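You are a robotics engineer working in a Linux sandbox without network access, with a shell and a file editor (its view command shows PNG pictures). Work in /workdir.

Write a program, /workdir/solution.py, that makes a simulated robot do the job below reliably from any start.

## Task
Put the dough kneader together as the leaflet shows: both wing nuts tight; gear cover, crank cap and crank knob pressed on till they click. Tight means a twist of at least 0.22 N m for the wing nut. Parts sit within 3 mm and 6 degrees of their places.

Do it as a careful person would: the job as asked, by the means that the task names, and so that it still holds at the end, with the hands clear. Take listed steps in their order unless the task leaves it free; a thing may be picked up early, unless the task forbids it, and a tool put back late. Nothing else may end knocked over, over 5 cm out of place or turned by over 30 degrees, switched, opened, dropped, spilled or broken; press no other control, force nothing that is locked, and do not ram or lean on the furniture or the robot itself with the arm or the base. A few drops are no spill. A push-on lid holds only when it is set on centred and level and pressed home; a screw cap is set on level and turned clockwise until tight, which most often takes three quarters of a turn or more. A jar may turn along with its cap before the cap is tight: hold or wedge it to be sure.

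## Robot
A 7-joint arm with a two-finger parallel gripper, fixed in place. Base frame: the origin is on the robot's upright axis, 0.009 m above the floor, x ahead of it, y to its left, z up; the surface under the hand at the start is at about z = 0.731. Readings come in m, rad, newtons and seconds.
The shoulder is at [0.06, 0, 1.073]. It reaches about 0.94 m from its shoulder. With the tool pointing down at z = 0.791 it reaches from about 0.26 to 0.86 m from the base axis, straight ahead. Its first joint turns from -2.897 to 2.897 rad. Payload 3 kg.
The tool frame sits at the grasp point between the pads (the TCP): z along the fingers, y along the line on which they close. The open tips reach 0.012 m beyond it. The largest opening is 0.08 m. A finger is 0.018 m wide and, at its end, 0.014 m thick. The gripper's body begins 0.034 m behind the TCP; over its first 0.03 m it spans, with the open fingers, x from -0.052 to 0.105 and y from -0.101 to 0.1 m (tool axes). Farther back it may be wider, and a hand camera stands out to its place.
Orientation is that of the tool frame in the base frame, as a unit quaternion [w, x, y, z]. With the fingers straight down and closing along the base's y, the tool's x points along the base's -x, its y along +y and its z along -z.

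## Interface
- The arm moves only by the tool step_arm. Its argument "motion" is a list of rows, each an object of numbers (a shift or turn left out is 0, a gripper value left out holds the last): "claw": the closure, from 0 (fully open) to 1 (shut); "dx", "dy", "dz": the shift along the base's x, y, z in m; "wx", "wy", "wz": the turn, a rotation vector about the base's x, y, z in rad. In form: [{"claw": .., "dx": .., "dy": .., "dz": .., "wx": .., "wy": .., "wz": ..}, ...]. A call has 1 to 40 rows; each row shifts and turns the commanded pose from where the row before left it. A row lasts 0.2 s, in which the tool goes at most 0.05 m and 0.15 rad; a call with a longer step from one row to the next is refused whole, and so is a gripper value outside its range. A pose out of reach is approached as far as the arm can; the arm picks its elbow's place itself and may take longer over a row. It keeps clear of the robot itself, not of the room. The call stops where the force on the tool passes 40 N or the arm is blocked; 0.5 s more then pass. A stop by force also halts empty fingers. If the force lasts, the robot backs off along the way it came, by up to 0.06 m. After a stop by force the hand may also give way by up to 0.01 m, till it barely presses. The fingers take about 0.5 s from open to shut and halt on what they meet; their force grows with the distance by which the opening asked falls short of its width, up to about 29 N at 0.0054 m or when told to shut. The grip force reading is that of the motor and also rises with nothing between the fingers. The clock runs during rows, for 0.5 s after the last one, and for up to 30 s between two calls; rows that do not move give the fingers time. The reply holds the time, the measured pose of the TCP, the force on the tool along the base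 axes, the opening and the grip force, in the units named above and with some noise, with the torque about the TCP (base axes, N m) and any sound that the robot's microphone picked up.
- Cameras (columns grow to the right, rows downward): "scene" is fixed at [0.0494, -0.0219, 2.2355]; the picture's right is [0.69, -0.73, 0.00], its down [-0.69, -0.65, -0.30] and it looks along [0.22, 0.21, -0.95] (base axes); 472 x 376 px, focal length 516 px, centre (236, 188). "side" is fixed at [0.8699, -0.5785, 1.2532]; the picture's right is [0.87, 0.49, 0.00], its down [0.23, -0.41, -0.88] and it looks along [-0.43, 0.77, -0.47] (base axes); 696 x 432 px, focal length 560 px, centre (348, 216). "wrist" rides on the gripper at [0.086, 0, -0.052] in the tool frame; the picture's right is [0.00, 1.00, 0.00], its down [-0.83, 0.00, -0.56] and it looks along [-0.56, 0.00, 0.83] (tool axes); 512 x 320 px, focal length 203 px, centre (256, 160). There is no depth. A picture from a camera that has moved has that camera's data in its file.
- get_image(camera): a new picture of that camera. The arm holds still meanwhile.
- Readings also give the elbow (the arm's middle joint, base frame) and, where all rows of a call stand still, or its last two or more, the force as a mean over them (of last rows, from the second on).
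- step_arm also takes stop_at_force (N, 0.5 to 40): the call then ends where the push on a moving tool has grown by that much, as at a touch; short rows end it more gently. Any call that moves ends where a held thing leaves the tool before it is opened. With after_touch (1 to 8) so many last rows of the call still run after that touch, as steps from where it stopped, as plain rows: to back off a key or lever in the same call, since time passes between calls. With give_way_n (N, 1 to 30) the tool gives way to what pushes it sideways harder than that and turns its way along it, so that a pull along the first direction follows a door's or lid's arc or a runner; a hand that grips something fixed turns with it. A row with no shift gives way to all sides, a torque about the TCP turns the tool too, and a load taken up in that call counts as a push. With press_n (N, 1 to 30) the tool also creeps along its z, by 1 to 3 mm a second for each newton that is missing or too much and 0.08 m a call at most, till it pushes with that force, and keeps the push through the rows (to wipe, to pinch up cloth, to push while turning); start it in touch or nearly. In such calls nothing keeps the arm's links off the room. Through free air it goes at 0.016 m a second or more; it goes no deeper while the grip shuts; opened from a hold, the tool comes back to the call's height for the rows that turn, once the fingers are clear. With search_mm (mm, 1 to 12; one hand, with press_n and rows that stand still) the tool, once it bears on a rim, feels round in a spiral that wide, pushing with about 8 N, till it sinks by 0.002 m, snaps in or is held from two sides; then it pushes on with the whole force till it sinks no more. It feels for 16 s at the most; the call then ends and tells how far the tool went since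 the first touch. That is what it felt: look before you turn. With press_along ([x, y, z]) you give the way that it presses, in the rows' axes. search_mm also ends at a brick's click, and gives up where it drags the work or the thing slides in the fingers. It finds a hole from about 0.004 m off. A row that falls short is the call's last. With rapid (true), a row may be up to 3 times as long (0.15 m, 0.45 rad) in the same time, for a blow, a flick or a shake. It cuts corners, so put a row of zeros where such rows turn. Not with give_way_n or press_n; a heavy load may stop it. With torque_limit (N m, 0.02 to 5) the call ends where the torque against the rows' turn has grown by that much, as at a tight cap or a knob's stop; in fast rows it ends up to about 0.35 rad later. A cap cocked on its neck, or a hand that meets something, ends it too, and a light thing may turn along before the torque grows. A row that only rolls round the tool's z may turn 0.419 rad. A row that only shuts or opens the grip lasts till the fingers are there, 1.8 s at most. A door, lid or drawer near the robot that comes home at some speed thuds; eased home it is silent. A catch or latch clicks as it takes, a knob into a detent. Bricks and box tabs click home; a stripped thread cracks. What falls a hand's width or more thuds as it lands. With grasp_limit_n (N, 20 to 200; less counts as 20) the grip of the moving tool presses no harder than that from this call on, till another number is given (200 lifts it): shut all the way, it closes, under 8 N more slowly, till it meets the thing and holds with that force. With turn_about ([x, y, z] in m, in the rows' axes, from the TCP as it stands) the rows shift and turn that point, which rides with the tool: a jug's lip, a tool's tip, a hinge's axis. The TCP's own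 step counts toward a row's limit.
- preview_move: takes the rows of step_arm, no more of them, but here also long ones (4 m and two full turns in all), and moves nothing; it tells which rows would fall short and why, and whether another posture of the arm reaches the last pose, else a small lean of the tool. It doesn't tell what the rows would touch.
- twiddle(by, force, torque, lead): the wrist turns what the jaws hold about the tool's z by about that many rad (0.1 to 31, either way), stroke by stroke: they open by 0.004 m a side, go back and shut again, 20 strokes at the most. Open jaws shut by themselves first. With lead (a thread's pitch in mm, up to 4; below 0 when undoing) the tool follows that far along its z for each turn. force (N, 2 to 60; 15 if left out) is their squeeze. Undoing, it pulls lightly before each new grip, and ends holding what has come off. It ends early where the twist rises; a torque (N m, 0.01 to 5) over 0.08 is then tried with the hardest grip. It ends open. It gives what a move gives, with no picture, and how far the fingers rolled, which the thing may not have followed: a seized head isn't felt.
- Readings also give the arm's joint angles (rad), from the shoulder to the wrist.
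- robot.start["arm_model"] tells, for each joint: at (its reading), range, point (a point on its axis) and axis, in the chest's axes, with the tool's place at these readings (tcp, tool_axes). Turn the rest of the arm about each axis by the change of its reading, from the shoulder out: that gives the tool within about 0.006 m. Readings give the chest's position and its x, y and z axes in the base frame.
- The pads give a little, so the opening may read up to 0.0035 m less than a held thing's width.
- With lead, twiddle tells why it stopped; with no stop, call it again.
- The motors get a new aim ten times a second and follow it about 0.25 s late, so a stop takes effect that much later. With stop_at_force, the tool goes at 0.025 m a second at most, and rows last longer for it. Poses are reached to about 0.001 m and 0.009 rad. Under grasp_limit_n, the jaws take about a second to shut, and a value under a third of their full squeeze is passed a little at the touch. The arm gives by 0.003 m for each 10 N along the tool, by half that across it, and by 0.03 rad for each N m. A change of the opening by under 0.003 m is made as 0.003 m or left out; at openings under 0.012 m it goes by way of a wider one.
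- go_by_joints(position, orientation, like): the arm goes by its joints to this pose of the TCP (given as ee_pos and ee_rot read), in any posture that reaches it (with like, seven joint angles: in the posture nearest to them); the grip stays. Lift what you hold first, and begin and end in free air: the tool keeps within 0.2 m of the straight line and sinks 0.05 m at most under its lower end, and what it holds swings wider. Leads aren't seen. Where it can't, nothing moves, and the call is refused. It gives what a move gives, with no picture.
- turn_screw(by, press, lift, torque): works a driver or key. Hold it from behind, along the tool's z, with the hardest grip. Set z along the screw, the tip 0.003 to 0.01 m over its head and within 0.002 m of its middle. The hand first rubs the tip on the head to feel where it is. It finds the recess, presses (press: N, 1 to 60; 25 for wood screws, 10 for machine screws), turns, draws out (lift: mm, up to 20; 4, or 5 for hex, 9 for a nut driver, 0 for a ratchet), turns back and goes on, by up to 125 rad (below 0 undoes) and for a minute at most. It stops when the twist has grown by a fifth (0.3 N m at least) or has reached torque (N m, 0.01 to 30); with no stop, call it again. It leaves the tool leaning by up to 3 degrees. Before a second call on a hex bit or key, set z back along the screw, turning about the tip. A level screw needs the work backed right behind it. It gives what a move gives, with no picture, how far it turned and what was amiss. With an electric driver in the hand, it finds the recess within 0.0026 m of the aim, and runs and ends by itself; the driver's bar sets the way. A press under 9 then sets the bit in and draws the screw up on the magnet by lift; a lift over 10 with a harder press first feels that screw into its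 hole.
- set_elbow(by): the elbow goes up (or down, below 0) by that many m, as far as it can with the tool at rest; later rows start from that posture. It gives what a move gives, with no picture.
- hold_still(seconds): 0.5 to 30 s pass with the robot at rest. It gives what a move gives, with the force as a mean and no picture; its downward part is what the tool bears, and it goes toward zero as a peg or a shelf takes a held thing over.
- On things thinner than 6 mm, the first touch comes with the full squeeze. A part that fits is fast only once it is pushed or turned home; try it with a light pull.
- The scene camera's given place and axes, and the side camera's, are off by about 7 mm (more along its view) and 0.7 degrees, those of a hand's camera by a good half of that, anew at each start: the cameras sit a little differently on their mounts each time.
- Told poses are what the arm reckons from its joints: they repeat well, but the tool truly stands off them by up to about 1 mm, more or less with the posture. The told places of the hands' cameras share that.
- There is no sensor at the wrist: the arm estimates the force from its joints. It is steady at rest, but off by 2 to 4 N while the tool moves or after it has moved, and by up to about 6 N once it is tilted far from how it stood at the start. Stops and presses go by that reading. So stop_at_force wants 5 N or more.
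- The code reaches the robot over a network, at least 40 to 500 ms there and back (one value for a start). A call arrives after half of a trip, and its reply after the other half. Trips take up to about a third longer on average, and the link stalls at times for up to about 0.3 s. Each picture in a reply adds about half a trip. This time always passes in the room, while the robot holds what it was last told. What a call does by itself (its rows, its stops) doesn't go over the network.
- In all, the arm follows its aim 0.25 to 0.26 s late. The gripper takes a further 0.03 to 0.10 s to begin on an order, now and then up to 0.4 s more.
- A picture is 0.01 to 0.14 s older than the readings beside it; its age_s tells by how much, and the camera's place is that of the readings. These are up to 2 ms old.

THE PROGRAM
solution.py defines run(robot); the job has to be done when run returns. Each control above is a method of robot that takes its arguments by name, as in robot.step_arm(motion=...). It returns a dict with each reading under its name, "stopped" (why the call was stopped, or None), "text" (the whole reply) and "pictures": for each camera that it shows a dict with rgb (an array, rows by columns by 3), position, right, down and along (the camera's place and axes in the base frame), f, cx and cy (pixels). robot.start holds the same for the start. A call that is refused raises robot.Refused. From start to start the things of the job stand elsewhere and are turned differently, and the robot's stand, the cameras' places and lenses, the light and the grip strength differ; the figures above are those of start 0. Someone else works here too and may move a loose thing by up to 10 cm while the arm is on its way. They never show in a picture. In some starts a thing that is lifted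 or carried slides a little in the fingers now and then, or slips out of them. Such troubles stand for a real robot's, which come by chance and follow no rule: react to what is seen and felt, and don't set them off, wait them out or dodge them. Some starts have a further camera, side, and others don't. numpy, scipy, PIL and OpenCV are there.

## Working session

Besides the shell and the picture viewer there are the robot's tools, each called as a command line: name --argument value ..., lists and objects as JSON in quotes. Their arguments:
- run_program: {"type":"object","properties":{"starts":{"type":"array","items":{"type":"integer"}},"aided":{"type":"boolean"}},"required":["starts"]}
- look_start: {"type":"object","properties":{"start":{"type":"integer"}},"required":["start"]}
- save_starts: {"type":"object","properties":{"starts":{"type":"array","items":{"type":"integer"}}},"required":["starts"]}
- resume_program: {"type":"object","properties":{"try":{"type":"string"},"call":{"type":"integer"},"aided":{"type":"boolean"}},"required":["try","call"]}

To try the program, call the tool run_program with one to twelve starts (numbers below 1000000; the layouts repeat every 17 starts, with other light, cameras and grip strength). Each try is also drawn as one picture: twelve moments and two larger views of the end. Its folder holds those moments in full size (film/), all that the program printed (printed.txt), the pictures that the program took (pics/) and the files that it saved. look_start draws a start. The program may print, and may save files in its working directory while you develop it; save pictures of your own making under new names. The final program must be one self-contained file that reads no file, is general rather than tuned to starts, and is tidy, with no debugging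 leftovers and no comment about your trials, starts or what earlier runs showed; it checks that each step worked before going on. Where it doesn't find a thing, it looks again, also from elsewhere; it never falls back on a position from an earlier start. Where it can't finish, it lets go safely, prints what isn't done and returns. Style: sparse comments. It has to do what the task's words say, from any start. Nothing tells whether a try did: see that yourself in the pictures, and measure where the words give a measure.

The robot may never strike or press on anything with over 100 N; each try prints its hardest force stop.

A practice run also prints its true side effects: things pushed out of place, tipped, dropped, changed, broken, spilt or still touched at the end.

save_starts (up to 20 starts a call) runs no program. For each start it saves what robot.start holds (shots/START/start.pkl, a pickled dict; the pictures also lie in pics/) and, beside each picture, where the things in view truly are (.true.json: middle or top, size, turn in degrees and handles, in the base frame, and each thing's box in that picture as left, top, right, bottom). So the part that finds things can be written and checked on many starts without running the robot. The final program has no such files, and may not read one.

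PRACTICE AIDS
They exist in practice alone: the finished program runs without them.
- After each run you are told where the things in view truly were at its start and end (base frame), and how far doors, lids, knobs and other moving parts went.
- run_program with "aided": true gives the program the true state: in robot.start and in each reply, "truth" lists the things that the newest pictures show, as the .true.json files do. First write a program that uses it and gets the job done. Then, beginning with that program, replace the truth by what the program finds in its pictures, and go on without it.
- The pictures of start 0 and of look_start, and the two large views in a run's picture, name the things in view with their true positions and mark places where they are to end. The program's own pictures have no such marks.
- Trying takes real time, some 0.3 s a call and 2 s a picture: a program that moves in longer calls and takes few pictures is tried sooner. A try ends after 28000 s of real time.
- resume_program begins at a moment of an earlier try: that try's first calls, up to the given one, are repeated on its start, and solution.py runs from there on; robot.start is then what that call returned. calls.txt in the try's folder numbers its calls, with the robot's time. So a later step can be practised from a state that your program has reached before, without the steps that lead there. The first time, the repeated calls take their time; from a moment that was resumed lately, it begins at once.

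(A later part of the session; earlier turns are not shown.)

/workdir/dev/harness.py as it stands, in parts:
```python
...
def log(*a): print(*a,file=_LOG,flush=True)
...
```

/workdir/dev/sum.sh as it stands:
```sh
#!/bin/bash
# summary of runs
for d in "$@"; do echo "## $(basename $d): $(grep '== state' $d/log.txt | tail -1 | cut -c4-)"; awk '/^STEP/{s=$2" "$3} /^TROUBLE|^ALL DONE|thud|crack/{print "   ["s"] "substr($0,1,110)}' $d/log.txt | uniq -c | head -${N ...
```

run_program --starts '[0,3,4,5,9,10,11,12,13,14,15,16]'

```text
start 0: the program ran to its end; ended at 1900 s after 924 calls; force stops 0; side effects: none; picture: runs/025_start0/film.png
truly, at the start (base frame, m): kneader base middle [0.422, 0.288, 0.802], turned -45.0 degrees; kneader bowl middle [0.219, 0.653, 0.784], turned 132.0 degrees; drive shaft middle [0.285, 0.436, 0.804], turned -49.0 degrees; dough blade middle [0.028, 0.505, 0.764], turned 132.0 degrees; pillar sleeve middle [0.384, 0.521, 0.791], turned -49.0 degrees; pillar sleeve middle [0.335, 0.479, 0.791], turned -49.0 degrees; kneader bridge middle [0.677, -0.012, 0.765], turned 41.0 degrees; post washer middle [0.458, 0.044, 0.747], turned -49.0 degrees; post washer middle [0.494, 0.002, 0.747], turned -49.0 degrees; brass bush middle [0.624, 0.035, 0.747], turned -49.0 degrees; large gear middle [0.84, 0.206, 0.74], turned -123.0 degrees; steel pinion middle [0.587, 0.143, 0.767], turned -78.0 degrees; kneader crank middle [0.355, 0.117, 0.744], turned 136.0 degrees; breaker rod middle [0.16, 0.414, 0.779], turned -49.0 degrees; water dripper middle [0.105, 0.458, 0.761], turned 4.0 degrees; wing nut middle [0.498, -0.075, 0.742], turned 22.0 degrees
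truly, at the end (base frame, m): kneader base middle [0.421, 0.288, 0.802], turned -45.0 degrees; kneader bowl middle [0.422, 0.29, 0.796], turned 102.0 degrees; drive shaft middle [0.422, 0.29, 0.826], turned 75.0 degrees; dough blade middle [0.429, 0.297, 0.79], turned 75.0 degrees; pillar sleeve middle [0.506, 0.203, 0.803], turned -49.0 degrees; pillar sleeve middle [0.336, 0.373, 0.803], turned -2.0 degrees; kneader bridge middle [0.421, 0.288, 0.87], turned -45.0 degrees; post washer middle [0.337, 0.374, 0.864], turned 38.0 degrees; post washer middle [0.506, 0.204, 0.864], turned -142.0 degrees; brass bush middle [0.624, 0.035, 0.747], turned -49.0 degrees; large gear middle [0.84, 0.206, 0.74], turned -123.0 degrees; steel pinion middle [0.587, 0.143, 0.767], turned -78.0 degrees; kneader crank middle [0.355, 0.117, 0.744], turned 136.0 degrees; breaker rod middle [0.16, 0.414, 0.779], turned -49.0 degrees; water dripper middle [0.105, 0.458, 0.761], turned 4.0 degrees; wing nut middle [0.337, 0.373, 0.874], turned -36.0 degrees
Stopped: the nut could not be fitted.
Not fitted: nut, bush, gear, pinion, cover, dripper, rod, crank, cap, knob

start 3: the program ran to its end; ended at 2130 s after 1106 calls; force stops 0; side effects: none; picture: runs/025_start3/film.png
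truly, at the start (base frame, m): kneader base middle [0.439, 0.463, 0.803], turned -48.0 degrees; kneader bowl middle [0.269, 0.769, 0.785], turned -50.0 degrees; drive shaft middle [0.302, 0.614, 0.804], turned -50.0 degrees; dough blade middle [0.11, 0.7, 0.764], turned -16.0 degrees; pillar sleeve middle [0.401, 0.697, 0.792], turned -50.0 degrees; pillar sleeve middle [0.352, 0.656, 0.792], turned -50.0 degrees; kneader bridge middle [0.69, 0.162, 0.766], turned 40.0 degrees; post washer middle [0.472, 0.22, 0.748], turned -50.0 degrees; post washer middle [0.507, 0.178, 0.748], turned -50.0 degrees; brass bush middle [0.638, 0.209, 0.747], turned -50.0 degrees; large gear middle [0.675, 0.281, 0.748], turned 173.0 degrees; steel pinion middle [0.528, 0.084, 0.76], turned -70.0 degrees; kneader crank middle [0.361, 0.339, 0.745], turned -38.0 degrees; breaker rod middle [0.176, 0.592, 0.78], turned -50.0 degrees; water dripper middle [0.236, 0.463, 0.753], turned 23.0 degrees; wing nut middle [0.303, 0.406, 0.741], turned 58.0 degrees
truly, at the end (base frame, m): kneader base middle [0.438, 0.462, 0.803], turned -48.0 degrees; kneader bowl middle [0.438, 0.463, 0.797], turned -62.0 degrees; drive shaft middle [0.438, 0.463, 0.826], turned -49.0 degrees; dough blade middle [0.44, 0.453, 0.79], turned -49.0 degrees; pillar sleeve middle [0.357, 0.551, 0.804], turned -46.0 degrees; pillar sleeve middle [0.518, 0.373, 0.804], turned -10.0 degrees; kneader bridge middle [0.437, 0.462, 0.871], turned -48.0 degrees; post washer middle [0.518, 0.373, 0.865], turned 37.0 degrees; post washer middle [0.358, 0.551, 0.865], turned 37.0 degrees; brass bush middle [0.437, 0.462, 0.864], turned -48.0 degrees; large gear middle [0.438, 0.463, 0.881], turned 133.0 degrees;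 steel pinion middle [0.46, 0.437, 0.893], turned -48.0 degrees; kneader crank middle [0.481, 0.414, 0.912], turned -48.0 degrees; breaker rod middle [0.4, 0.504, 0.84], turned 165.0 degrees; water dripper middle [0.488, 0.406, 0.87], turned 98.0 degrees; wing nut middle [0.518, 0.373, 0.875], turned 142.0 degrees
Stopped: the crank could not be fitted.
Not fitted: crank, cap, knob

start 4: the program ran to its end; ended at 2169 s after 1051 calls; force stops 0; side effects: none; picture: runs/025_start4/film.png
truly, at the start (base frame, m): kneader base middle [0.506, 0.173, 0.818], turned -59.0 degrees; kneader bowl middle [0.349, 0.558, 0.8], turned -122.0 degrees; drive shaft middle [0.382, 0.343, 0.82], turned -57.0 degrees; dough blade middle [0.227, 0.413, 0.78], turned -141.0 degrees; pillar sleeve middle [0.491, 0.414, 0.807], turned -57.0 degrees; pillar sleeve middle [0.436, 0.379, 0.807], turned -57.0 degrees; kneader bridge middle [0.71, -0.153, 0.781], turned 33.0 degrees; post washer middle [0.5, -0.069, 0.763], turned -57.0 degrees; post washer middle [0.53, -0.115, 0.763], turned -57.0 degrees; brass bush middle [0.664, -0.099, 0.763], turned -57.0 degrees; large gear middle [0.559, -0.06, 0.764], turned 55.0 degrees; steel pinion middle [0.428, -0.032, 0.775], turned -106.0 degrees; kneader crank middle [0.665, 0.008, 0.768], turned -57.0 degrees; breaker rod middle [0.254, 0.338, 0.795], turned -57.0 degrees; water dripper middle [0.38, 0.075, 0.769], turned 105.0 degrees; wing nut middle [0.623, -0.13, 0.764], turned -19.0 degrees
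truly, at the end (base frame, m): kneader base middle [0.505, 0.172, 0.818], turned -60.0 degrees; kneader bowl middle [0.505, 0.173, 0.812], turned -156.0 degrees; drive shaft middle [0.505, 0.173, 0.842], turned -118.0 degrees; dough blade middle [0.496, 0.178, 0.806], turned -178.0 degrees; pillar sleeve middle [0.445, 0.276, 0.819], turned -42.0 degrees; pillar sleeve middle [0.566, 0.069, 0.819], turned -21.0 degrees; kneader bridge middle [0.505, 0.172, 0.886], turned -59.0 degrees; brass bush middle [0.505, 0.173, 0.88], turned -73.0 degrees; large gear middle [0.505, 0.173, 0.897], turned 117.0 degrees; steel pinion middle [0.522, 0.143, 0.908], turned -58.0 degrees; kneader crank middle [0.538, 0.116, 0.927], turned -58.0 degrees; breaker rod middle [0.476, 0.221, 0.855], turned 162.0 degrees; water dripper middle [0.544, 0.107, 0.886], turned 173.0 degrees; wing nut middle [0.444, 0.276, 0.89], turned 132.0 degrees; wing nut middle [0.566, 0.069, 0.89], turned 129.0 degrees; gear cover middle [0.51, 0.163, 0.895], turned -60.0 degrees
Stopped: the crank could not be fitted.
Not fitted: crank, cap, knob

start 5: the program ran to its end; ended at 2149 s after 1105 calls; force stops 1, the hardest at 40 N; side effects: none; picture: runs/025_start5/film.png
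truly, at the start (base frame, m): kneader base middle [0.38, 0.414, 0.815], turned -32.0 degrees; kneader bowl middle [0.118, 0.646, 0.797], turned -32.0 degrees; drive shaft middle [0.198, 0.509, 0.816], turned -32.0 degrees; dough blade middle [-0.02, 0.497, 0.776], turned -117.0 degrees; pillar sleeve middle [0.266, 0.619, 0.804], turned -32.0 degrees; pillar sleeve middle [0.232, 0.564, 0.804], turned -32.0 degrees; kneader bridge middle [0.707, 0.2, 0.778], turned 58.0 degrees; post washer middle [0.481, 0.187, 0.76], turned -32.0 degrees; post washer middle [0.528, 0.158, 0.76], turned -32.0 degrees; brass bush middle [0.642, 0.229, 0.759], turned -32.0 degrees; large gear middle [0.8, 0.427, 0.752], turned 179.0 degrees; steel pinion middle [0.611, 0.156, 0.78], turned 136.0 degrees; kneader crank middle [0.61, 0.331, 0.765], turned 148.0 degrees; breaker rod middle [0.085, 0.449, 0.792], turned -32.0 degrees; water dripper middle [0.217, 0.372, 0.765], turned 156.0 degrees; wing nut middle [0.412, 0.23, 0.753], turned 108.0 degrees
truly, at the end (base frame, m): kneader base middle [0.38, 0.414, 0.815], turned -32.0 degrees; kneader bowl middle [0.381, 0.414, 0.809], turned -72.0 degrees; drive shaft middle [0.38, 0.414, 0.838], turned -92.0 degrees; dough blade middle [0.37, 0.414, 0.802], turned -152.0 degrees; pillar sleeve middle [0.483, 0.35, 0.816], turned -30.0 degrees; pillar sleeve middle [0.278, 0.477, 0.816], turned 1.0 degrees; kneader bridge middle [0.38, 0.414, 0.883], turned -32.0 degrees; post washer middle [0.278, 0.476, 0.877], turned 49.0 degrees; post washer middle [0.483, 0.35, 0.877], turned -118.0 degrees; brass bush middle [0.38, 0.414, 0.876], turned -129.0 degrees; large gear middle [0.38, 0.414, 0.893], turned 149.0 degrees; steel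 pinion middle [0.409, 0.396, 0.905], turned 148.0 degrees; kneader crank middle [0.436, 0.379, 0.924], turned -32.0 degrees; breaker rod middle [0.333, 0.443, 0.852], turned -171.0 degrees; water dripper middle [0.445, 0.374, 0.882], turned 86.0 degrees; wing nut middle [0.278, 0.477, 0.887], turned 151.0 degrees
Stopped: the crank could not be fitted.
Not fitted: crank, cap, knob

start 9: the program ran to its end; ended at 2286 s after 1263 calls; force stops 0; side effects: none; picture: runs/025_start9/film.png
truly, at the start (base frame, m): kneader base middle [0.411, 0.492, 0.815], turned -45.0 degrees; kneader bowl middle [0.209, 0.778, 0.797], turned -45.0 degrees; drive shaft middle [0.256, 0.626, 0.817], turned -45.0 degrees; dough blade middle [0.173, 0.499, 0.775], turned 26.0 degrees; pillar sleeve middle [0.347, 0.718, 0.804], turned -45.0 degrees; pillar sleeve middle [0.301, 0.672, 0.804], turned -45.0 degrees; kneader bridge middle [0.681, 0.21, 0.778], turned 45.0 degrees; post washer middle [0.458, 0.248, 0.76], turned -45.0 degrees; post washer middle [0.497, 0.209, 0.76], turned -45.0 degrees; brass bush middle [0.624, 0.252, 0.76], turned -45.0 degrees; large gear middle [0.81, 0.451, 0.753], turned 124.0 degrees; steel pinion middle [0.511, 0.154, 0.78], turned -171.0 degrees; kneader crank middle [0.689, 0.08, 0.757], turned 85.0 degrees; breaker rod middle [0.132, 0.594, 0.792], turned -45.0 degrees; water dripper middle [0.009, 0.724, 0.766], turned 40.0 degrees; wing nut middle [0.275, 0.455, 0.753], turned -61.0 degrees
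truly, at the end (base frame, m): kneader base middle [0.411, 0.491, 0.815], turned -45.0 degrees; kneader bowl middle [0.411, 0.492, 0.809], turned -61.0 degrees; drive shaft middle [0.412, 0.491, 0.839], turned -46.0 degrees; dough blade middle [0.415, 0.481, 0.803], turned -44.0 degrees; pillar sleeve middle [0.326, 0.576, 0.816], turned -40.0 degrees; pillar sleeve middle [0.495, 0.406, 0.816], turned 7.0 degrees; kneader bridge middle [0.411, 0.491, 0.883], turned -45.0 degrees; post washer middle [0.496, 0.407, 0.877], turned 24.0 degrees; brass bush middle [0.412, 0.49, 0.877], turned -29.0 degrees; large gear middle [0.411, 0.491, 0.894], turned 135.0 degrees; steel pinion middle [0.435, 0.467, 0.905], turned -45.0 degrees; kneader crank middle [0.458, 0.445, 0.924], turned -45.0 degrees; breaker rod middle [0.371, 0.531, 0.852], turned 163.0 degrees; water dripper middle [0.466, 0.438, 0.883], turned 42.0 degrees; wing nut middle [0.326, 0.576, 0.887], turned -33.0 degrees; wing nut middle [0.496, 0.406, 0.887], turned -39.0 degrees
Stopped: the crank could not be fitted.
Not fitted: crank, cap, knob

start 10: the program ran to its end; ended at 1944 s after 1058 calls; force stops 0; side effects: none; picture: runs/025_start10/film.png
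truly, at the start (base frame, m): kneader base middle [0.441, 0.371, 0.815], turned -42.0 degrees; kneader bowl middle [0.214, 0.65, 0.797], turned -42.0 degrees; drive shaft middle [0.269, 0.501, 0.817], turned -42.0 degrees; dough blade middle [0.051, 0.574, 0.777], turned -30.0 degrees; pillar sleeve middle [0.355, 0.598, 0.804], turned -42.0 degrees; pillar sleeve middle [0.312, 0.549, 0.804], turned -42.0 degrees; kneader bridge middle [0.716, 0.109, 0.778], turned 48.0 degrees; post washer middle [0.492, 0.135, 0.76], turned -42.0 degrees; post washer middle [0.533, 0.098, 0.76], turned -42.0 degrees; brass bush middle [0.657, 0.148, 0.76], turned -42.0 degrees; large gear middle [0.81, 0.36, 0.753], turned -19.0 degrees; steel pinion middle [0.732, 0.218, 0.78], turned -57.0 degrees; kneader crank middle [0.561, 0.163, 0.765], turned -52.0 degrees; breaker rod middle [0.147, 0.462, 0.792], turned -42.0 degrees; water dripper middle [0.233, 0.359, 0.766], turned 111.0 degrees; wing nut middle [0.309, 0.302, 0.753], turned -31.0 degrees
truly, at the end (base frame, m): kneader base middle [0.441, 0.371, 0.815], turned -42.0 degrees; kneader bowl middle [0.441, 0.372, 0.809], turned -81.0 degrees; drive shaft middle [0.441, 0.372, 0.839], turned -103.0 degrees; dough blade middle [0.444, 0.362, 0.803], turned -45.0 degrees; pillar sleeve middle [0.352, 0.451, 0.816], turned -39.0 degrees; pillar sleeve middle [0.53, 0.29, 0.816], turned -11.0 degrees; kneader bridge middle [0.44, 0.371, 0.883], turned -42.0 degrees; post washer middle [0.352, 0.451, 0.877], turned 43.0 degrees; post washer middle [0.529, 0.29, 0.877], turned -139.0 degrees; brass bush middle [0.44, 0.372, 0.877], turned -51.0 degrees; large gear middle [0.441, 0.372, 0.894], turned 137.0 degrees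; steel pinion middle [0.465, 0.349, 0.905], turned -41.0 degrees; kneader crank middle [0.489, 0.328, 0.924], turned -41.0 degrees; breaker rod middle [0.399, 0.409, 0.852], turned 169.0 degrees; water dripper middle [0.497, 0.321, 0.883], turned -17.0 degrees; wing nut middle [0.352, 0.451, 0.887], turned -32.0 degrees
Stopped: the crank could not be fitted.
Not fitted: crank, cap, knob

start 11: the program ran to its end; ended at 2113 s after 1082 calls; force stops 0; side effects: none; picture: runs/025_start11/film.png
truly, at the start (base frame, m): kneader base middle [0.476, 0.053, 0.821], turned -84.0 degrees; kneader bowl middle [0.529, 0.461, 0.802], turned 20.0 degrees; drive shaft middle [0.466, 0.255, 0.822], turned -86.0 degrees; dough blade middle [0.327, 0.496, 0.779], turned 58.0 degrees; pillar sleeve middle [0.596, 0.264, 0.81], turned -86.0 degrees; pillar sleeve middle [0.531, 0.259, 0.81], turned -86.0 degrees; kneader bridge middle [0.513, -0.339, 0.784], turned 4.0 degrees; post washer middle [0.371, -0.163, 0.766], turned -86.0 degrees; post washer middle [0.375, -0.218, 0.766], turned -86.0 degrees; brass bush middle [0.498, -0.27, 0.765], turned -86.0 degrees; large gear middle [0.606, -0.254, 0.766], turned -105.0 degrees; steel pinion middle [0.353, -0.271, 0.786], turned -26.0 degrees; kneader crank middle [0.329, -0.004, 0.763], turned 138.0 degrees; breaker rod middle [0.352, 0.312, 0.798], turned -86.0 degrees; water dripper middle [0.322, 0.072, 0.771], turned -85.0 degrees; wing nut middle [0.833, -0.171, 0.758], turned -165.0 degrees
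truly, at the end (base frame, m): kneader base middle [0.475, 0.052, 0.821], turned -84.0 degrees; kneader bowl middle [0.475, 0.053, 0.814], turned 74.0 degrees; drive shaft middle [0.476, 0.053, 0.844], turned -147.0 degrees; dough blade middle [0.486, 0.054, 0.808], turned 33.0 degrees; pillar sleeve middle [0.488, -0.067, 0.822], turned -82.0 degrees; pillar sleeve middle [0.463, 0.171, 0.822], turned -36.0 degrees; kneader bridge middle [0.475, 0.053, 0.889], turned -84.0 degrees; post washer middle [0.463, 0.172, 0.883], turned -8.0 degrees; post washer middle [0.488, -0.067, 0.883], turned -153.0 degrees; brass bush middle [0.476, 0.053, 0.882], turned -72.0 degrees; large gear middle [0.476, 0.053, 0.899], turned -86.0 degrees; steel pinion middle [0.479, 0.019, 0.911], turned 97.0 degrees; kneader crank middle [0.483, -0.012, 0.93], turned -83.0 degrees; breaker rod middle [0.47, 0.109, 0.858], turned 131.0 degrees; water dripper middle [0.484, -0.023, 0.888], turned 96.0 degrees; wing nut middle [0.463, 0.172, 0.893], turned -79.0 degrees
Stopped: the crank could not be fitted.
Not fitted: crank, cap, knob

start 12: the program ran to its end; ended at 2042 s after 967 calls; force stops 0; side effects: none; picture: runs/025_start12/film.png
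truly, at the start (base frame, m): kneader base middle [0.42, 0.449, 0.809], turned -40.0 degrees; kneader bowl middle [0.155, 0.764, 0.791], turned 22.0 degrees; drive shaft middle [0.252, 0.568, 0.81], turned -40.0 degrees; dough blade middle [0.009, 0.575, 0.769], turned -25.0 degrees; pillar sleeve middle [0.335, 0.668, 0.798], turned -40.0 degrees; pillar sleeve middle [0.294, 0.618, 0.798], turned -40.0 degrees; kneader bridge middle [0.714, 0.192, 0.772], turned 50.0 degrees; post washer middle [0.488, 0.21, 0.754], turned -40.0 degrees; post washer middle [0.531, 0.175, 0.754], turned -40.0 degrees; brass bush middle [0.653, 0.229, 0.753], turned -40.0 degrees; large gear middle [0.842, 0.164, 0.746], turned 44.0 degrees; steel pinion middle [0.648, 0.318, 0.774], turned -180.0 degrees; kneader crank middle [0.419, 0.261, 0.751], turned -68.0 degrees; breaker rod middle [0.132, 0.525, 0.786], turned -40.0 degrees; water dripper middle [0.185, 0.472, 0.767], turned 64.0 degrees; wing nut middle [0.27, 0.381, 0.746], turned -169.0 degrees
truly, at the end (base frame, m): kneader base middle [0.419, 0.448, 0.809], turned -40.0 degrees; kneader bowl middle [0.42, 0.449, 0.803], turned -4.0 degrees; drive shaft middle [0.42, 0.449, 0.832], turned -101.0 degrees; dough blade middle [0.423, 0.439, 0.796], turned -41.0 degrees; pillar sleeve middle [0.328, 0.525, 0.81], turned -37.0 degrees; pillar sleeve middle [0.511, 0.371, 0.81], turned -14.0 degrees; kneader bridge middle [0.419, 0.448, 0.877], turned -40.0 degrees; brass bush middle [0.419, 0.449, 0.87], turned -50.0 degrees; large gear middle [0.42, 0.449, 0.887], turned 135.0 degrees; steel pinion middle [0.445, 0.427, 0.899], turned 144.0 degrees; kneader crank middle [0.471, 0.408, 0.917], turned -36.0 degrees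; breaker rod middle [0.377, 0.484, 0.846], turned -174.0 degrees; water dripper middle [0.478, 0.4, 0.876], turned 85.0 degrees; wing nut middle [0.511, 0.371, 0.881], turned -28.0 degrees; wing nut middle [0.328, 0.525, 0.881], turned -7.0 degrees; gear cover middle [0.427, 0.441, 0.886], turned -40.0 degrees
The kneader is put together.

start 13: the program ran to its end; ended at 2422 s after 1014 calls; force stops 0; side effects: none; picture: runs/025_start13/film.png
truly, at the start (base frame, m): kneader base middle [0.418, 0.505, 0.805], turned -34.0 degrees; kneader bowl middle [0.116, 0.786, 0.786], turned 43.0 degrees; drive shaft middle [0.239, 0.606, 0.806], turned -34.0 degrees; dough blade middle [0.192, 0.46, 0.761], turned -10.0 degrees; pillar sleeve middle [0.311, 0.714, 0.794], turned -34.0 degrees; pillar sleeve middle [0.275, 0.66, 0.794], turned -34.0 degrees; kneader bridge middle [0.738, 0.281, 0.768], turned 56.0 degrees; post washer middle [0.512, 0.275, 0.75], turned -34.0 degrees; post washer middle [0.557, 0.245, 0.75], turned -34.0 degrees; brass bush middle [0.674, 0.312, 0.749], turned -34.0 degrees; large gear middle [0.729, 0.402, 0.75], turned -116.0 degrees; steel pinion middle [0.769, 0.536, 0.762], turned 71.0 degrees; kneader crank middle [0.635, 0.249, 0.755], turned -124.0 degrees; breaker rod middle [0.124, 0.55, 0.782], turned -34.0 degrees; water dripper middle [0.424, 0.338, 0.755], turned 71.0 degrees; wing nut middle [0.286, 0.436, 0.742], turned 84.0 degrees
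truly, at the end (base frame, m): kneader base middle [0.418, 0.505, 0.805], turned -34.0 degrees; kneader bowl middle [0.419, 0.506, 0.798], turned 5.0 degrees; drive shaft middle [0.418, 0.506, 0.828], turned -94.0 degrees; dough blade middle [0.423, 0.497, 0.792], turned -35.0 degrees; pillar sleeve middle [0.319, 0.572, 0.806], turned -29.0 degrees; pillar sleeve middle [0.518, 0.438, 0.806], turned 6.0 degrees; kneader bridge middle [0.418, 0.505, 0.873], turned -34.0 degrees; post washer middle [0.319, 0.572, 0.867], turned -121.0 degrees; post washer middle [0.518, 0.439, 0.867], turned 62.0 degrees; brass bush middle [0.418, 0.506, 0.866], turned -55.0 degrees; large gear middle [0.418, 0.506, 0.883], turned -40.0 degrees; steel pinion middle [0.446, 0.487, 0.895], turned 147.0 degrees; kneader crank middle [0.689, 0.217, 0.755], turned -114.0 degrees; breaker rod middle [0.124, 0.55, 0.782], turned -34.0 degrees; water dripper middle [0.424, 0.338, 0.755], turned 71.0 degrees; wing nut middle [0.318, 0.571, 0.877], turned -21.0 degrees
Stopped: the cover could not be fitted.
Not fitted: cover, dripper, rod, crank, cap, knob

start 14: the program ran to its end; ended at 2115 s after 887 calls; force stops 0; side effects: none; picture: runs/025_start14/film.png
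truly, at the start (base frame, m): kneader base middle [0.242, 0.408, 0.802], turned -30.0 degrees; kneader bowl middle [-0.009, 0.661, 0.784], turned -32.0 degrees; drive shaft middle [0.07, 0.524, 0.804], turned -32.0 degrees; dough blade middle [-0.183, 0.519, 0.764], turned -140.0 degrees; pillar sleeve middle [0.139, 0.634, 0.791], turned -32.0 degrees; pillar sleeve middle [0.104, 0.579, 0.791], turned -32.0 degrees; kneader bridge middle [0.578, 0.214, 0.765], turned 58.0 degrees; post washer middle [0.352, 0.201, 0.748], turned -32.0 degrees; post washer middle [0.399, 0.172, 0.748], turned -32.0 degrees; brass bush middle [0.513, 0.243, 0.747], turned -32.0 degrees; large gear middle [0.662, 0.187, 0.74], turned 59.0 degrees; steel pinion middle [0.458, 0.158, 0.767], turned -122.0 degrees; kneader crank middle [0.469, 0.341, 0.752], turned -32.0 degrees; breaker rod middle [-0.043, 0.465, 0.779], turned -32.0 degrees; water dripper middle [0.102, 0.306, 0.753], turned -74.0 degrees; wing nut middle [0.228, 0.265, 0.74], turned 139.0 degrees
truly, at the end (base frame, m): kneader base middle [0.242, 0.406, 0.802], turned -30.0 degrees; kneader bowl middle [0.241, 0.407, 0.796], turned -72.0 degrees; drive shaft middle [0.241, 0.407, 0.826], turned -52.0 degrees; dough blade middle [0.231, 0.41, 0.79], turned -171.0 degrees; pillar sleeve middle [0.345, 0.346, 0.803], turned -34.0 degrees; pillar sleeve middle [0.138, 0.467, 0.803], turned 28.0 degrees; kneader bridge middle [0.241, 0.407, 0.87], turned -30.0 degrees; brass bush middle [0.636, 0.048, 0.739], turned -170.0 degrees; large gear middle [0.662, 0.187, 0.74], turned 59.0 degrees; steel pinion middle [0.458, 0.158, 0.767], turned -122.0 degrees; kneader crank middle [0.469, 0.341, 0.752], turned -32.0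 degrees; breaker rod middle [-0.043, 0.464, 0.779], turned -32.0 degrees; water dripper middle [0.102, 0.306, 0.753], turned -74.0 degrees; wing nut middle [0.138, 0.467, 0.874], turned 168.0 degrees; wing nut middle [0.345, 0.346, 0.874], turned -18.0 degrees; gear cover middle [0.504, 0.407, 0.754], turned -32.0 degrees
Stopped: the bush could not be fitted.
Not fitted: bush, gear, pinion, cover, dripper, rod, crank, cap, knob

start 15: the program ran to its end; ended at 1187 s after 523 calls; force stops 0; side effects: none; picture: runs/025_start15/film.png
truly, at the start (base frame, m): kneader base middle [0.486, -0.056, 0.815], turned -93.0 degrees; kneader bowl middle [0.582, 0.388, 0.796], turned 120.0 degrees; drive shaft middle [0.482, 0.149, 0.817], turned -93.0 degrees; dough blade middle [0.391, 0.31, 0.777], turned -93.0 degrees; pillar sleeve middle [0.612, 0.142, 0.804], turned -93.0 degrees; pillar sleeve middle [0.547, 0.145, 0.804], turned -93.0 degrees; kneader bridge middle [0.454, -0.445, 0.778], turned -3.0 degrees; post washer middle [0.334, -0.253, 0.76], turned -93.0 degrees; post washer middle [0.331, -0.308, 0.76], turned -93.0 degrees; brass bush middle [0.448, -0.375, 0.76], turned -93.0 degrees; large gear middle [0.697, -0.375, 0.753], turned 111.0 degrees; steel pinion middle [0.512, -0.252, 0.78], turned 83.0 degrees; kneader crank middle [0.345, 0.0, 0.757], turned 26.0 degrees; breaker rod middle [0.376, 0.22, 0.792], turned -93.0 degrees; water dripper middle [0.315, 0.116, 0.766], turned 106.0 degrees; wing nut middle [0.319, -0.073, 0.753], turned 158.0 degrees
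truly, at the end (base frame, m): kneader base middle [0.486, -0.056, 0.815], turned -93.0 degrees; kneader bowl middle [0.485, -0.055, 0.809], turned -178.0 degrees; drive shaft middle [0.485, -0.055, 0.839], turned -153.0 degrees; dough blade middle [0.48, -0.064, 0.803], turned -93.0 degrees; pillar sleeve middle [0.479, -0.176, 0.816], turned -96.0 degrees; pillar sleeve middle [0.492, 0.063, 0.816], turned -50.0 degrees; kneader bridge middle [0.486, -0.056, 0.883], turned -93.0 degrees; post washer middle [0.36, -0.244, 0.752], turned -29.0 degrees; post washer middle [0.492, 0.063, 0.877], turned -6.0 degrees; brass bush middle [0.448, -0.375, 0.76], turned -93.0 degrees; large gear middle [0.697, -0.375, 0.753], turned 111.0 degrees; steel pinion middle [0.512, -0.252, 0.78], turned 83.0 degrees; kneader crank middle [0.398, -0.597, 0.757], turned -30.0 degrees; breaker rod middle [0.376, 0.22, 0.792], turned -93.0 degrees; water dripper middle [0.315, 0.116, 0.766], turned 106.0 degrees; wing nut middle [0.388, 0.474, 0.753], turned -120.0 degrees
Stopped: the washer could not be fitted.
Not fitted: washer, nut, nut, bush, gear, pinion, cover, dripper, rod, crank, cap, knob

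start 16: the program ran to its end; ended at 2172 s after 1168 calls; force stops 0; side effects: none; picture: runs/025_start16/film.png
truly, at the start (base frame, m): kneader base middle [0.359, -0.315, 0.817], turned -120.0 degrees; kneader bowl middle [0.598, 0.007, 0.799], turned 45.0 degrees; drive shaft middle [0.466, -0.135, 0.819], turned -121.0 degrees; dough blade middle [0.45, 0.138, 0.776], turned 109.0 degrees; pillar sleeve middle [0.577, -0.202, 0.806], turned -121.0 degrees; pillar sleeve middle [0.521, -0.168, 0.806], turned -121.0 degrees; kneader bridge middle [0.162, -0.647, 0.78], turned -31.0 degrees; post washer middle [0.147, -0.421, 0.763], turned -121.0 degrees; post washer middle [0.118, -0.468, 0.763], turned -121.0 degrees; brass bush middle [0.19, -0.582, 0.762], turned -121.0 degrees; large gear middle [0.414, -0.688, 0.755], turned 59.0 degrees; steel pinion middle [0.105, -0.76, 0.774], turned 164.0 degrees; kneader crank middle [0.288, -0.536, 0.767], turned -121.0 degrees; breaker rod middle [0.405, -0.022, 0.794], turned -121.0 degrees; water dripper middle [0.194, -0.233, 0.768], turned -146.0 degrees; wing nut middle [0.227, -0.298, 0.755], turned -139.0 degrees
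truly, at the end (base frame, m): kneader base middle [0.358, -0.314, 0.817], turned -120.0 degrees; kneader bowl middle [0.359, -0.314, 0.811], turned 28.0 degrees; drive shaft middle [0.359, -0.314, 0.841], turned -178.0 degrees; dough blade middle [0.368, -0.319, 0.805], turned 2.0 degrees; pillar sleeve middle [0.298, -0.419, 0.818], turned 152.0 degrees; pillar sleeve middle [0.418, -0.211, 0.818], turned -64.0 degrees; kneader bridge middle [0.358, -0.314, 0.885], turned -120.0 degrees; post washer middle [0.418, -0.21, 0.88], turned 142.0 degrees; post washer middle [0.298, -0.419, 0.88], turned -33.0 degrees; brass bush middle [0.358, -0.314, 0.88], turned -119.0 degrees; large gear middle [0.359, -0.314, 0.897], turned 59.0 degrees; steel pinion middle [0.341, -0.343, 0.908], turned -119.0 degrees; kneader crank middle [0.326, -0.37, 0.926], turned -119.0 degrees; breaker rod middle [0.386, -0.264, 0.854], turned 119.0 degrees; water dripper middle [0.32, -0.38, 0.885], turned 125.0 degrees; wing nut middle [0.298, -0.419, 0.889], turned -106.0 degrees
Stopped: the crank could not be fitted.
Not fitted: crank, cap, knob
```

```bash
cd /workdir; dev/sum.sh runs/025_* | cut -c1-130
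```

```text
## 025_start0: state 8 call 681 pic 228 t 1347.1 cpu 204 MB 262 05:03:11
      1    [] TROUBLE the fingers missed the part 
      1    [] TROUBLE the part slipped out of the fingers stopped in row 16: the held thing left the tool; the commanded pos
      1    [1 shaft]    SOUND 205 heard: thud
      1    [1 shaft] TROUBLE the part slipped out of the fingers heard: thud | stopped in row 6: the held thing left the tool; the
      1    [2 blade] TROUBLE the part slipped out of the fingers stopped in row 6: the held thing left the tool; the commanded pos
      6    [9 nut] TROUBLE the fingers missed the part 
 the nut could not be fitted
## 025_start10: state 15 call 833 pic 273 t 1552.9 cpu 104 MB 267 05:07:42
      6    [16 crank] TROUBLE the crank does not sit right 
 the crank could not be fitted
## 025_start11: state 15 call 845 pic 275 t 1673.2 cpu 179 MB 262 05:10:53
      1    [0 bowl] TROUBLE the bowl has moved 
      6    [16 crank] TROUBLE the crank does not sit right 
 the crank could not be fitted
## 025_start12: state 17 call 929 pic 299 t 1959.0 cpu 104 MB 264 05:18:12
      1    [4 sleeve] TROUBLE the part slipped out of the fingers stopped in row 9: the held thing left the tool; the commanded po
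      1    [18 knob] ALL DONE
## 025_start13: state 12 call 931 pic 299 t 2199.1 cpu 240 MB 264 05:21:29
      2    [] TROUBLE the fingers missed the part 
      1    [9 nut] TROUBLE the nut can't be taken as it lies 
      6    [13 cover] TROUBLE the cover can't be reached 
 the cover could not be fitted
## 025_start14: state 9 call 616 pic 192 t 1404.9 cpu 93 MB 264 05:05:40
      6    [10 bush] TROUBLE the bush does not go in 
  spot [ 520.48 -114.26   -0.02] yaw -90.0 tilt [0. 0.] 1.5852757967889661
## 025_start15: state 6 call 403 pic 145 t 931.5 cpu 129 MB 263 04:52:43
      1    [5 bridge] TROUBLE the part slipped out of the fingers 
      1    [7 washer]    SOUND 422 heard: thud
      1    [7 washer] TROUBLE the part slipped out of the fingers heard: thud | stopped in row 9: the held thing left the tool; th
      2    [7 washer] TROUBLE the fingers missed the part 
      1    [7 washer] TROUBLE something is in the way of the fingers 
      1    [7 washer] TROUBLE the fingers missed the part 
      1    [7 washer] TROUBLE something is in the way of the fingers 
 the washer could not be fitted
## 025_start16: state 15 call 928 pic 286 t 1754.9 cpu 95 MB 261 05:20:09
      3    [10 bush] TROUBLE the bush does not go in 
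      1    [16 crank] TROUBLE the crank does not sit right out of reach, approached as far as the arm can: row 1
      5    [16 crank] TROUBLE the crank does not sit right 
 the crank could not be fitted
## 025_start3: state 15 call 864 pic 275 t 1679.1 cpu 104 MB 263 05:10:36
      6    [16 crank] TROUBLE the crank does not sit right 
 the crank could not be fitted
## 025_start4: state 15 call 804 pic 262 t 1675.3 cpu 108 MB 263 05:10:54
      6    [16 crank] TROUBLE the crank does not sit right 
 the crank could not be fitted
## 025_start5: state 15 call 874 pic 279 t 1716.2 cpu 105 MB 262 05:10:55
      1    [15 rod] TROUBLE the part slipped out of the fingers stopped in row 7: the held thing left the tool; the commanded pose
      6    [16 crank] TROUBLE the crank does not sit right 
 the crank could not be fitted
## 025_start9: state 15 call 1037 pic 334 t 1889.0 cpu 142 MB 265 05:13:14
      1    [2 blade] TROUBLE the part slipped out of the fingers stopped in row 7: the held thing left the tool; the commanded pos
      1    [10 bush] TROUBLE the part slipped out of the fingers stopped in row 5: the held thing left the tool; the commanded pos
      1    [10 bush] TROUBLE the part slipped out of the fingers stopped in row 9: the held thing left the tool; the commanded pos
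      2    [13 cover] TROUBLE the part slipped out of the fingers 
      6    [16 crank] TROUBLE the crank does not sit right 
 the crank could not be fitted
```

```bash
cd /workdir && grep -A200 'STEP 16' runs/025_start12/log.txt | sed 's/  */ /g' | cut -c1-140 | head -70; grep -A22 'STEP 16' runs/025_start10/log.txt | sed 's/  */ /g' | cut -c1-140
```

```text
STEP 16 crank None
 review base [ 0.14 -0.4 0.08] yaw -0.6 tilt [0. 0.] 0.88
 review bridge [ 0.18 -0.14 124.57] yaw 0.2 tilt [ 0. -0.]
 keyed [ 0.54 24.54 -11.46 12.54 -23.46] [0.6 0.6 0.6 0.6]
 review pinion [ 33.14 -0.13 133.89] yaw 2.5 tilt [0. 0.] 1.28
 closeup crank [ 0.15 10.26 3.33] yaw -0.2 tilt [ 0. -0.] 0.16
 rescan crank [ 89.96 -99.79 1.34] yaw -26.7 tilt [0. 0.] 0.92 [0.16 0.92 0.42 0.46 0.57 0.56]
 closeup crank [0.08 0.02 0.14] yaw -0.1 tilt [0. 0.] 0.93
 grasp crank 7.4 [ 34.66 0.11 -20.51] yaw 180.0 tilt [0. 8.] cost 8.0 roll 1.34 lean 9 w 14 True
 in place crank [0.54 0.02 0.03] yaw 0.3 tilt [0. 0.] 1.04
 closed 0.013 [-2.1 -2.8 -1.6] [ 0.2 0.37 -0.13] yaw -0.0 tilt [-0.2 0. ]
 track [ 0.09 -0.25 -0.28] yaw 0.4 tilt [ 0.3 -0.9] [0.59 0.58 0.59 0.27 0.59 0.53] 0.013
 track [ 0.24 -0.08 -1.78] yaw 0.2 tilt [0.1 1.8] [0.63 0.71 0.62 0.41 0.71 0.61] 0.0127
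 in place bridge [-0.38 0.04 0.1 ] yaw 0.1 tilt [ 0. -0.] 1.15
 track [ 0.16 -0.08 -1.76] yaw 0.1 tilt [0.1 1.7] [0.6 0.67 0.68 0.36 0.68 0.67] 0.0127
 settled [ 0.14 0.12 23.09] yaw 0.1 tilt [-0.1 0.1] [0. 0. 0.]
 lower 0 [-0.01 0.18 0.38] yaw 0.2 tilt [0.1 0.4] [-2.8 -5.3 4.5] 
 track [ 0.28 -0.1 -1.89] yaw 0.1 tilt [0.2 1.5] [0.59 0.63 0.65 0.39 0.64 0.64] 0.0127
 press 8 [ 0.38 0.25 -0.66] yaw -2.7 tilt [0.3 0.3] [-1.6 -4.5 8.2] 
 review base [-0.01 -0.16 0.22] yaw 0.1 tilt [0. 0.] 0.88
 review bridge [ 0.21 -0.06 124.57] yaw 0.1 tilt [ 0. -0.]
 review crank [ 33.58 -0.06 170.27] yaw -0.1 tilt [0. 1.9] 0.94
 keyed [ 0. 24. -12. 12. -24.] [0. 0. 0. 0.]
 review pinion [ 33.03 0.24 134.36] yaw 2.5 tilt [0. 0.] 0.72
 PLACED crank [-0.55 -1.85 -0.83] 1.9494997610737466 0.9423203405976445
== state 16 call 896 pic 288 t 1889.2 cpu 97 MB 264 05:16:40
STEP 17 cap None
 closeup cap [-0.06 -0.13 0.09] yaw 0.9 tilt [0. 0.] 1.07
 grasp cap 2.2 [ 0. 0. -14.] yaw -73.7 tilt [0. 0.] cost 0.0 roll 1.22 lean 0 w 18 True
 in place cap [ 0.02 -0.17 -0.08] yaw 0.0 tilt [ 0. -0.] 1.19
 closed 0.017 [-0.5 -5.5 -0.5] [-0.12 0.06 -0.16] yaw -0.1 tilt [-0.5 0.2]
 track [ 0.16 -0.03 -0.32] yaw -0.0 tilt [-0. -0.4] [0.75 0.75 0.75 0.39 0.75 0.75] 0.017
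 track [ 0.15 -0. -0.27] yaw 0.0 tilt [0. 0.5] [0.67 0.67 0.67 0.35 0.67 0.68] 0.017
 in place bridge [-0.53 0.05 0.07] yaw 0.1 tilt [ 0. -0.] 1.19
 track [ 0.13 0.01 -0.27] yaw 0.0 tilt [0. 0.6] [0.58 0.58 0.59 0.4 0.59 0.58] 0.017
 settled [ 0.04 0.1 10.9 ] yaw 0.3 tilt [ 0.2 -0. ] [0. 0. 0.]
 lower 0 [ 0.88 -0.14 2.9 ] yaw 0.2 tilt [ 0.1 -0. ] [-1.2 -4.7 -0.7] stopped in row 8: the force on the tool 
 track [ 0.11 0.03 -0.28] yaw 0.0 tilt [0. 0.7] [0.61 0.61 0.61 0.4 0.62 0.61] 0.017
 SOUND 921 heard: snap
 press 12 [ 0.67 -0.08 1.8 ] yaw 0.3 tilt [-0. -0.1] [-3.1 -6.5 12.5] heard: snap
 review base [0. 0.16 0.03] yaw -0.0 tilt [0. 0.] 0.89
 review bridge [ 0.06 -0.09 124.57] yaw 0.1 tilt [ 0. -0.]
 review cap [ 34.07 0.89 184.11] yaw 90.5 tilt [0. 3.7] 0.86
 review crank [ 33.84 0.46 170.04] yaw 2.6 tilt [-0.8 3.6] 0.93
 PLACED cap [ 1.56 -0.47 1.6 ] 3.6718974254098096 0.8624722478195969
== state 17 call 929 pic 299 t 1959.0 cpu 104 MB 264 05:18:12
STEP 18 knob None
 review base [-0.12 0.01 0.04] yaw 0.1 tilt [0. 0.] 0.91
 review bridge [ -0.23 -0.55 124.57] yaw 0.4 tilt [ 0. -0.]
 review crank [ 33.79 0.31 170.3 ] yaw 2.5 tilt [-1. 3.6] 0.95
 closeup knob [ 0.08 -0.38 -0.91] yaw -7.3 tilt [ 0. -0.] 1.04
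 grasp knob 0.0 [ -3.2 0. -26.78] yaw -137.9 tilt [0. 8.] cost 1.8 roll 1.74 lean 8 w 26 True
 in place knob [ 0.98 -0.56 -0.06] yaw 0.0 tilt [ 0. -0.] 1.13
 closed 0.0248 [-3. -3.5 -1.3] [ 0.34 -0.02 -0.11] yaw -0.4 tilt [-0.1 -0.1]
 track [-0.16 0.02 -0.51] yaw -0.0 tilt [0.1 0.8] [0.81 0.81 0.81 0.44 0.81 0.37] 0.0248
 track [-0.22 0.01 -0.48] yaw 0.0 tilt [0. 0.1] [0.94 0.94 0.94 0.31 0.94 0.94] 0.0248
 in place bridge [0.23 0.85 0.02] yaw -0.3 tilt [0. 0.] 1.08
 track [-0.2 -0.03 -0.5 ] yaw 0.0 tilt [0.1 0.2] [0.93 0.93 0.93 0.33 0.93 0.93] 0.0248
 settled [ 0.15 -0.06 23.32] yaw 0.0 tilt [-0.2 0. ] [0. 0. 0.]
 lower 0 [ 0.13 -0.26 -0.98] yaw 0.2 tilt [-0.2 0. ] [-0.9 -4.1 3.5] 
 track [-0.2 -0.01 -0.51] yaw 0.0 tilt [0.1 0.3] [0.93 0.93 0.93 0.33 0.93 0.93] 0.0248
 SOUND 956 heard: pop
 press 12 [-0.36 0.4 -3.39] yaw -0.0 tilt [-0.3 0.5] [-0.3 -2.9 8.3] heard: pop
 press 18 [-0.12 1.35 -6.39] yaw -0.0 tilt [-0.4 0.6] [-0.6 -5.9 18.7] 
 SOUND 958 heard: snap
 press 24 [-0.36 1.72 -7.59] yaw -0.0 tilt [-0. 0.8] [-1. -4.9 21.4] heard: snap
 review base [-0.05 -0.09 0.02] yaw -0.0 tilt [0. 0.] 0.91
 review bridge [ -0.27 -0.56 124.57] yaw 0.4 tilt [ 0. -0.]
 review knob [ 97.91 4.95 173.91] yaw -49.4 tilt [-0.3 5.9] 1.05
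 PLACED knob [ 1.79 0.56 -4.21] 5.896512286993737 1.0499492929309686
STEP 16 crank None
 review base [0.31 0.17 0.08] yaw -0.1 tilt [0. 0.] 0.92
 review bridge [ -0.66 -0.45 124.62] yaw 0.4 tilt [0. 0.]
 keyed [ -0.42 23.58 -12.42 11.58 -24.42] [0.59 0.59 0.59 0.59]
 review pinion [ 31.71 0.06 133.58] yaw -178.0 tilt [ 0. -0.] 1.24
 closeup crank [ 0.33 -0.08 0.14] yaw 0.1 tilt [0. 0.] 1.03
 grasp crank 0.6 [ 36. 0. -13.5] yaw -180.0 tilt [ 0. -0.] cost 2.0 roll 1.93 lean 0 w 14 True
 in place crank [ 0.48 -0.25 0.11] yaw -0.1 tilt [0. 0.] 1.17
 closed 0.0132 [ 1.6 0.4 -0.1] [-0.38 -0.23 -0.35] yaw 0.1 tilt [-0. -0.3]
 track [-0.01 -0. -0.5 ] yaw 0.1 tilt [-0.2 -0.9] [0.64 0.62 0.64 0.34 0.64 0.62] 0.0132
 track [-0.09 0. -0.19] yaw 0.3 tilt [-0.1 -1.3] [0.69 0.68 0.69 0.39 0.69 0.69] 0.0132
 in place bridge [-0.19 -0.11 0.05] yaw -0.1 tilt [ 0. -0.] 1.15
 track [-0.13 0.02 -0.18] yaw 0.2 tilt [-0.1 -1.3] [0.69 0.68 0.69 0.4 0.69 0.69] 0.0132
 settled [ 0. 0.22 23.02] yaw -0.1 tilt [ 0. -0.2] [0. 0. 0.]
 lower 0 [-0.34 -0.05 0.71] yaw 0.0 tilt [-0. 0.2] [1.1 1.4 1. ] stopped in row 15: the force on the tool
 track [-0.06 0.02 -0.53] yaw 0.1 tilt [-0.3 -0.8] [0.68 0.68 0.68 0.38 0.68 0.65] 0.0132
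 press 8 [-0.02 0.48 -0.71] yaw -1.7 tilt [0.1 0.3] [0. 0.5 7. ] 
 review base [ 0.18 -0.78 -0.01] yaw 0.5 tilt [0. 0.] 0.86
 review bridge [ -0.74 0.31 124.62] yaw -0.1 tilt [0. 0.]
 review crank [ 32.8 0.17 170.42] yaw 1.0 tilt [1. 5.2] 0.98
 keyed [ 0. 24. -12. 12. -24.] [0. 0. 0. 0.]
 review pinion [ 33.44 0.18 134.25] yaw -178.0 tilt [0. 0.] 0.77
 PLACED crank [-0.58 -0.33 -2.5 ] 5.3133691395728455 0.9782216191042484
```

```bash
cd /workdir && cat > dev/lg.sh <<'E'
#!/bin/bash
# lg.sh RUN 'pattern' N [exclude]
grep -A${3:-40} -m1 "$2" /workdir/runs/$1/log.txt | grep -v "${4:-review base\|review bridge\|in place\|keyed}" | sed 's/  */ /g; s/\[ /[/g; s/ tilt \[-\?0\. -\?0\.\]//; s/stopped in row/stop/; s/: the force on the tool//' | cut -c1-${W:-125}
E
chmod +x dev/lg.sh; dev/lg.sh 025_start14 'STEP 10' 32; echo; grep -n 'review shaft\|PLACED shaft' runs/025_start14/log.txt | cut -c1-100| head; dev/lg.sh 025_start16 'STEP 10' 130 'review b\|in place\|track\|lower [1-7]\|rub\|closeup\|closed'
```

```text
STEP 10 bush None
 review shaft [0.7 1.04 33.33] yaw 77.1 tilt [-0.9 0.1] 0.47
 closeup bush [-0.07 0.2 -0.58] yaw -8.0 1.01
 grasp bush -0.9 [-0. 0. -21.] yaw -106.5 cost 0.0 roll 1.41 lean 0 w 26 True
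 closed 0.0249 [-0.8 -0.7 1.2] [-0.09 0.31 -0.18] yaw 0.1
 track [0.25 -0.2 0.11] yaw -0.0 tilt [0. 0.6] [0.76 0.76 0.76 0.29 0.75 0.76] 0.0249
 track [0.23 -0.13 -0.01] yaw 0.0 tilt [-0.1 -0.2] [0.82 0.82 0.83 0.37 0.83 0.83] 0.0249
 track [0.22 -0.15 0.01] yaw 0.0 tilt [-0.2 0. ] [0.82 0.82 0.82 0.38 0.82 0.82] 0.0249
 settled [2.2 3.05 37.38] yaw 0.1 tilt [0. -0.4] [3.05 2.32 0. ]
 lower 0 [2.67 3.98 35.28] yaw 0.1 tilt [-0.2 0.1] [-0.8 -1. 2.5] stop 5 
 rub [2.63 3.36 30.28] yaw -0.0 tilt [0.1 0.2] [-1.2 -1.4 1.8] 
 lower 1 [2.98 3.04 7.88] yaw -0.0 tilt [0.1 0. ] [-0.3 -0.4 2.2] stop 13
 rub [2.37 3.4 7.88] yaw -0.0 tilt [0.1 0. ] [-2.1 -0.3 3.8] 
 lower 2 [2.69 3.24 7.78] yaw -0.0 tilt [0. 0.1] [-1.9 -2.3 3.1] stop 4 
 rub [2.51 3.73 7.79] yaw 0.1 tilt [0.4 0. ] [-0.2 -1.9 4.7] 
 lower 3 [2.27 3.74 7.28] yaw 0.1 tilt [0.3 0.1] [-0.8 -1.6 1.6] stop 3 
 track [0.12 -0.07 0.8 ] yaw 0.0 tilt [0.1 -0.4] [0.7 0.7 0.71 0.47 0.68 0.71] 0.0249
 lower 4 [2.58 2.2 7.87] yaw 0.1 tilt [0. 0.4] [-1. -2. 3.6] stop 4 
 rub [2.75 3.18 8.07] yaw 0.1 tilt [0.1 0. ] [-0.5 -1.7 4.6] 
 lower 5 [3.3 4.08 7.77] yaw 0.1 tilt [0.2 0.1] [0. -1.4 1.9] stop 4 
 track [0.11 -0.08 1.17] yaw 0.0 tilt [0.2 -0.9] [0.71 0.71 0.71 0.46 0.71 0.71] 0.0249
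 lower 6 [1.65 2.83 7.64] yaw 0.1 tilt [0.2 0.2] [0.1 -1.3 3.5] stop 3 
 rub [2.09 3.23 7.64] yaw -0.0 tilt [0.1 0.1] [-2.1 -1.2 5.9] 
 lower 7 [3.49 2.91 7.94] yaw -0.0 tilt [0.2 0.2] [-1.2 -1.2 3. ] stop 4 
 track [0.12 -0.14 1.4 ] yaw 0.0 tilt [0.1 -0.5] [0.69 0.7 0.7 0.48 0.66 0.7 ] 0.0246
 lower 8 [1.83 4.04 7.58] yaw -0.0 tilt [0.3 0.2] [-1.2 -1.7 2.5] stop 4 
 rub [2.2 4.31 7.28] yaw 0.1 tilt [-0.1 -0. ] [-1.9 -2.6 5.1] 
TROUBLE the bush does not go in 

77:  review shaft [-0.68  0.84 29.56] yaw 58.4 tilt [ 0. -0.] 1.01
78:  PLACED shaft [ 0.23 -0.13 -0.44] 5.711910435737786e-08 1.01491070694659
272:  review shaft [ 3.16  2.45 33.54] yaw 59.0 tilt [ 0. -0.] 0.73
278:  review shaft [ 0.7   1.04 33.33] yaw 77.1 tilt [-0.9  0.1] 0.47
309:  review shaft [-0.52  0.69 30.22] yaw 100.3 tilt [0. 0.] 0.78
336:  review shaft [-0.69  0.59 30.03] yaw 98.8 tilt [0. 0.] 0.83
362:  review shaft [-0.57  0.65 29.95] yaw 100.0 tilt [0. 0.] 0.83
388:  review shaft [-0.73  0.73 30.22] yaw 98.8 tilt [0. 0.] 0.84
414:  review shaft [-0.6   0.02 29.69] yaw 98.9 tilt [0. 0.] 0.88
STEP 10 bush None
 review shaft [0.1 1.66 29.97] yaw 118.1 0.94
 grasp bush -0.5 [0. -0. -21.] yaw 95.7 cost 0.0 roll 0.10 lean 0 w 26 True
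 settled [0.53 -1.65 37.82] yaw 0.1 tilt [0.2 -0.1] [1.44 -1.27 0. ]
 lower 0 [-0.36 0.01 7.42] yaw 0.2 tilt [0.2 -0.1] [0.2 -2.3 2.4] stop 16
 lower 8 [-0.2 0.12 2.67] yaw 0.1 tilt [0. -0.1] [-0.5 2.8 3. ] stop 4 
TROUBLE the bush does not go in 
 review shaft [-0.15 0.72 29.72] yaw 117.2 0.75
 settled [0.42 -0.97 37.56] yaw 0.0 tilt [0.2 -0.1] [0.93 -0.75 0. ]
 lower 0 [-0.18 -0.01 7.66] yaw 0.0 tilt [-0.3 -0.1] [2.2 -0.7 2.3] stop 16
 lower 8 [-0.31 0.06 3.57] yaw 0.2 tilt [-0.1 -0. ] [-0.2 0.9 -1. ] stop 4 
TROUBLE the bush does not go in 
 review shaft [-0.79 0.34 29.8 ] yaw 118.8 0.75
 settled [0.91 -0.17 38.29] yaw -0.3 [0.95 0.03 0. ]
 lower 0 [0.13 0.29 7.49] yaw -0.3 [0. -0.9 2.3] stop 16
 lower 8 [0.04 0.33 3.46] yaw -0.3 tilt [0.3 -0.6] [1. 1. 0.3] stop 3 
TROUBLE the bush does not go in 
 review shaft [-0.31 0.63 29.7 ] yaw 118.2 0.74
 settled [0.29 -0.81 37.97] yaw 0.1 tilt [0.1 0.1] [0.95 -0.57 0. ]
 lower 0 [0.38 -0.86 3.47] yaw 0.1 tilt [0.1 0.1] [0.3 -0.1 1.6] stop 18
 press 8 [1.12 -0.26 0.96] yaw -0.1 tilt [-0.4 0. ] [1.3 0.1 6.4] 
 review shaft [-1.04 0.05 29.99] yaw 117.8 0.78
 PLACED bush [0.76 0.7 1.75] 4.735153640555121 0.8741789866854559
== state 10 call 757 pic 225 t 1431.4 cpu 81 MB 261 05:13:09
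STEP 11 gear None
 keyed [5.41 -10.95 -27.32 16.32 -0.04 -16.41 27.23 10.86 -5.5 -21.86 21.77] [0.86 0.86 0.86 0.86]
 grasp gear -0.8 [0. -0. -21.5] yaw 45.0 cost 0.0 roll 1.34 lean 0 w 22 True
 settled [0.9 -0.64 21.81] yaw -0.2 tilt [-0.1 -0.2] [0.82 0.42 0. ]
 lower 0 [0.01 -0.18 1.71] yaw 0.2 tilt [0.1 0.3] [-0.8 -0.2 2.3] stop 14
 press 8 [0.19 -1.01 1.19] yaw 2.2 tilt [-0.3 0.1] [-2.1 1.5 7.2] 
 review gear [-0.74 0.69 141.86] yaw 179.8 1.09
 PLACED gear [1.3 -0.21 0.86] 5.724336425225074e-08 1.0890299158007668
== state 11 call 791 pic 236 t 1497.4 cpu 84 MB 261 05:14:58
STEP 12 pinion None
 keyed [22.83 -13.17 10.83 -25.17 -1.17] [0.52 0.52 0.52 0.52]
 grasp pinion -0.4 [-0. 0. -33.] yaw -135.0 cost 0.0 roll 0.43 lean 0 w 15 True
```

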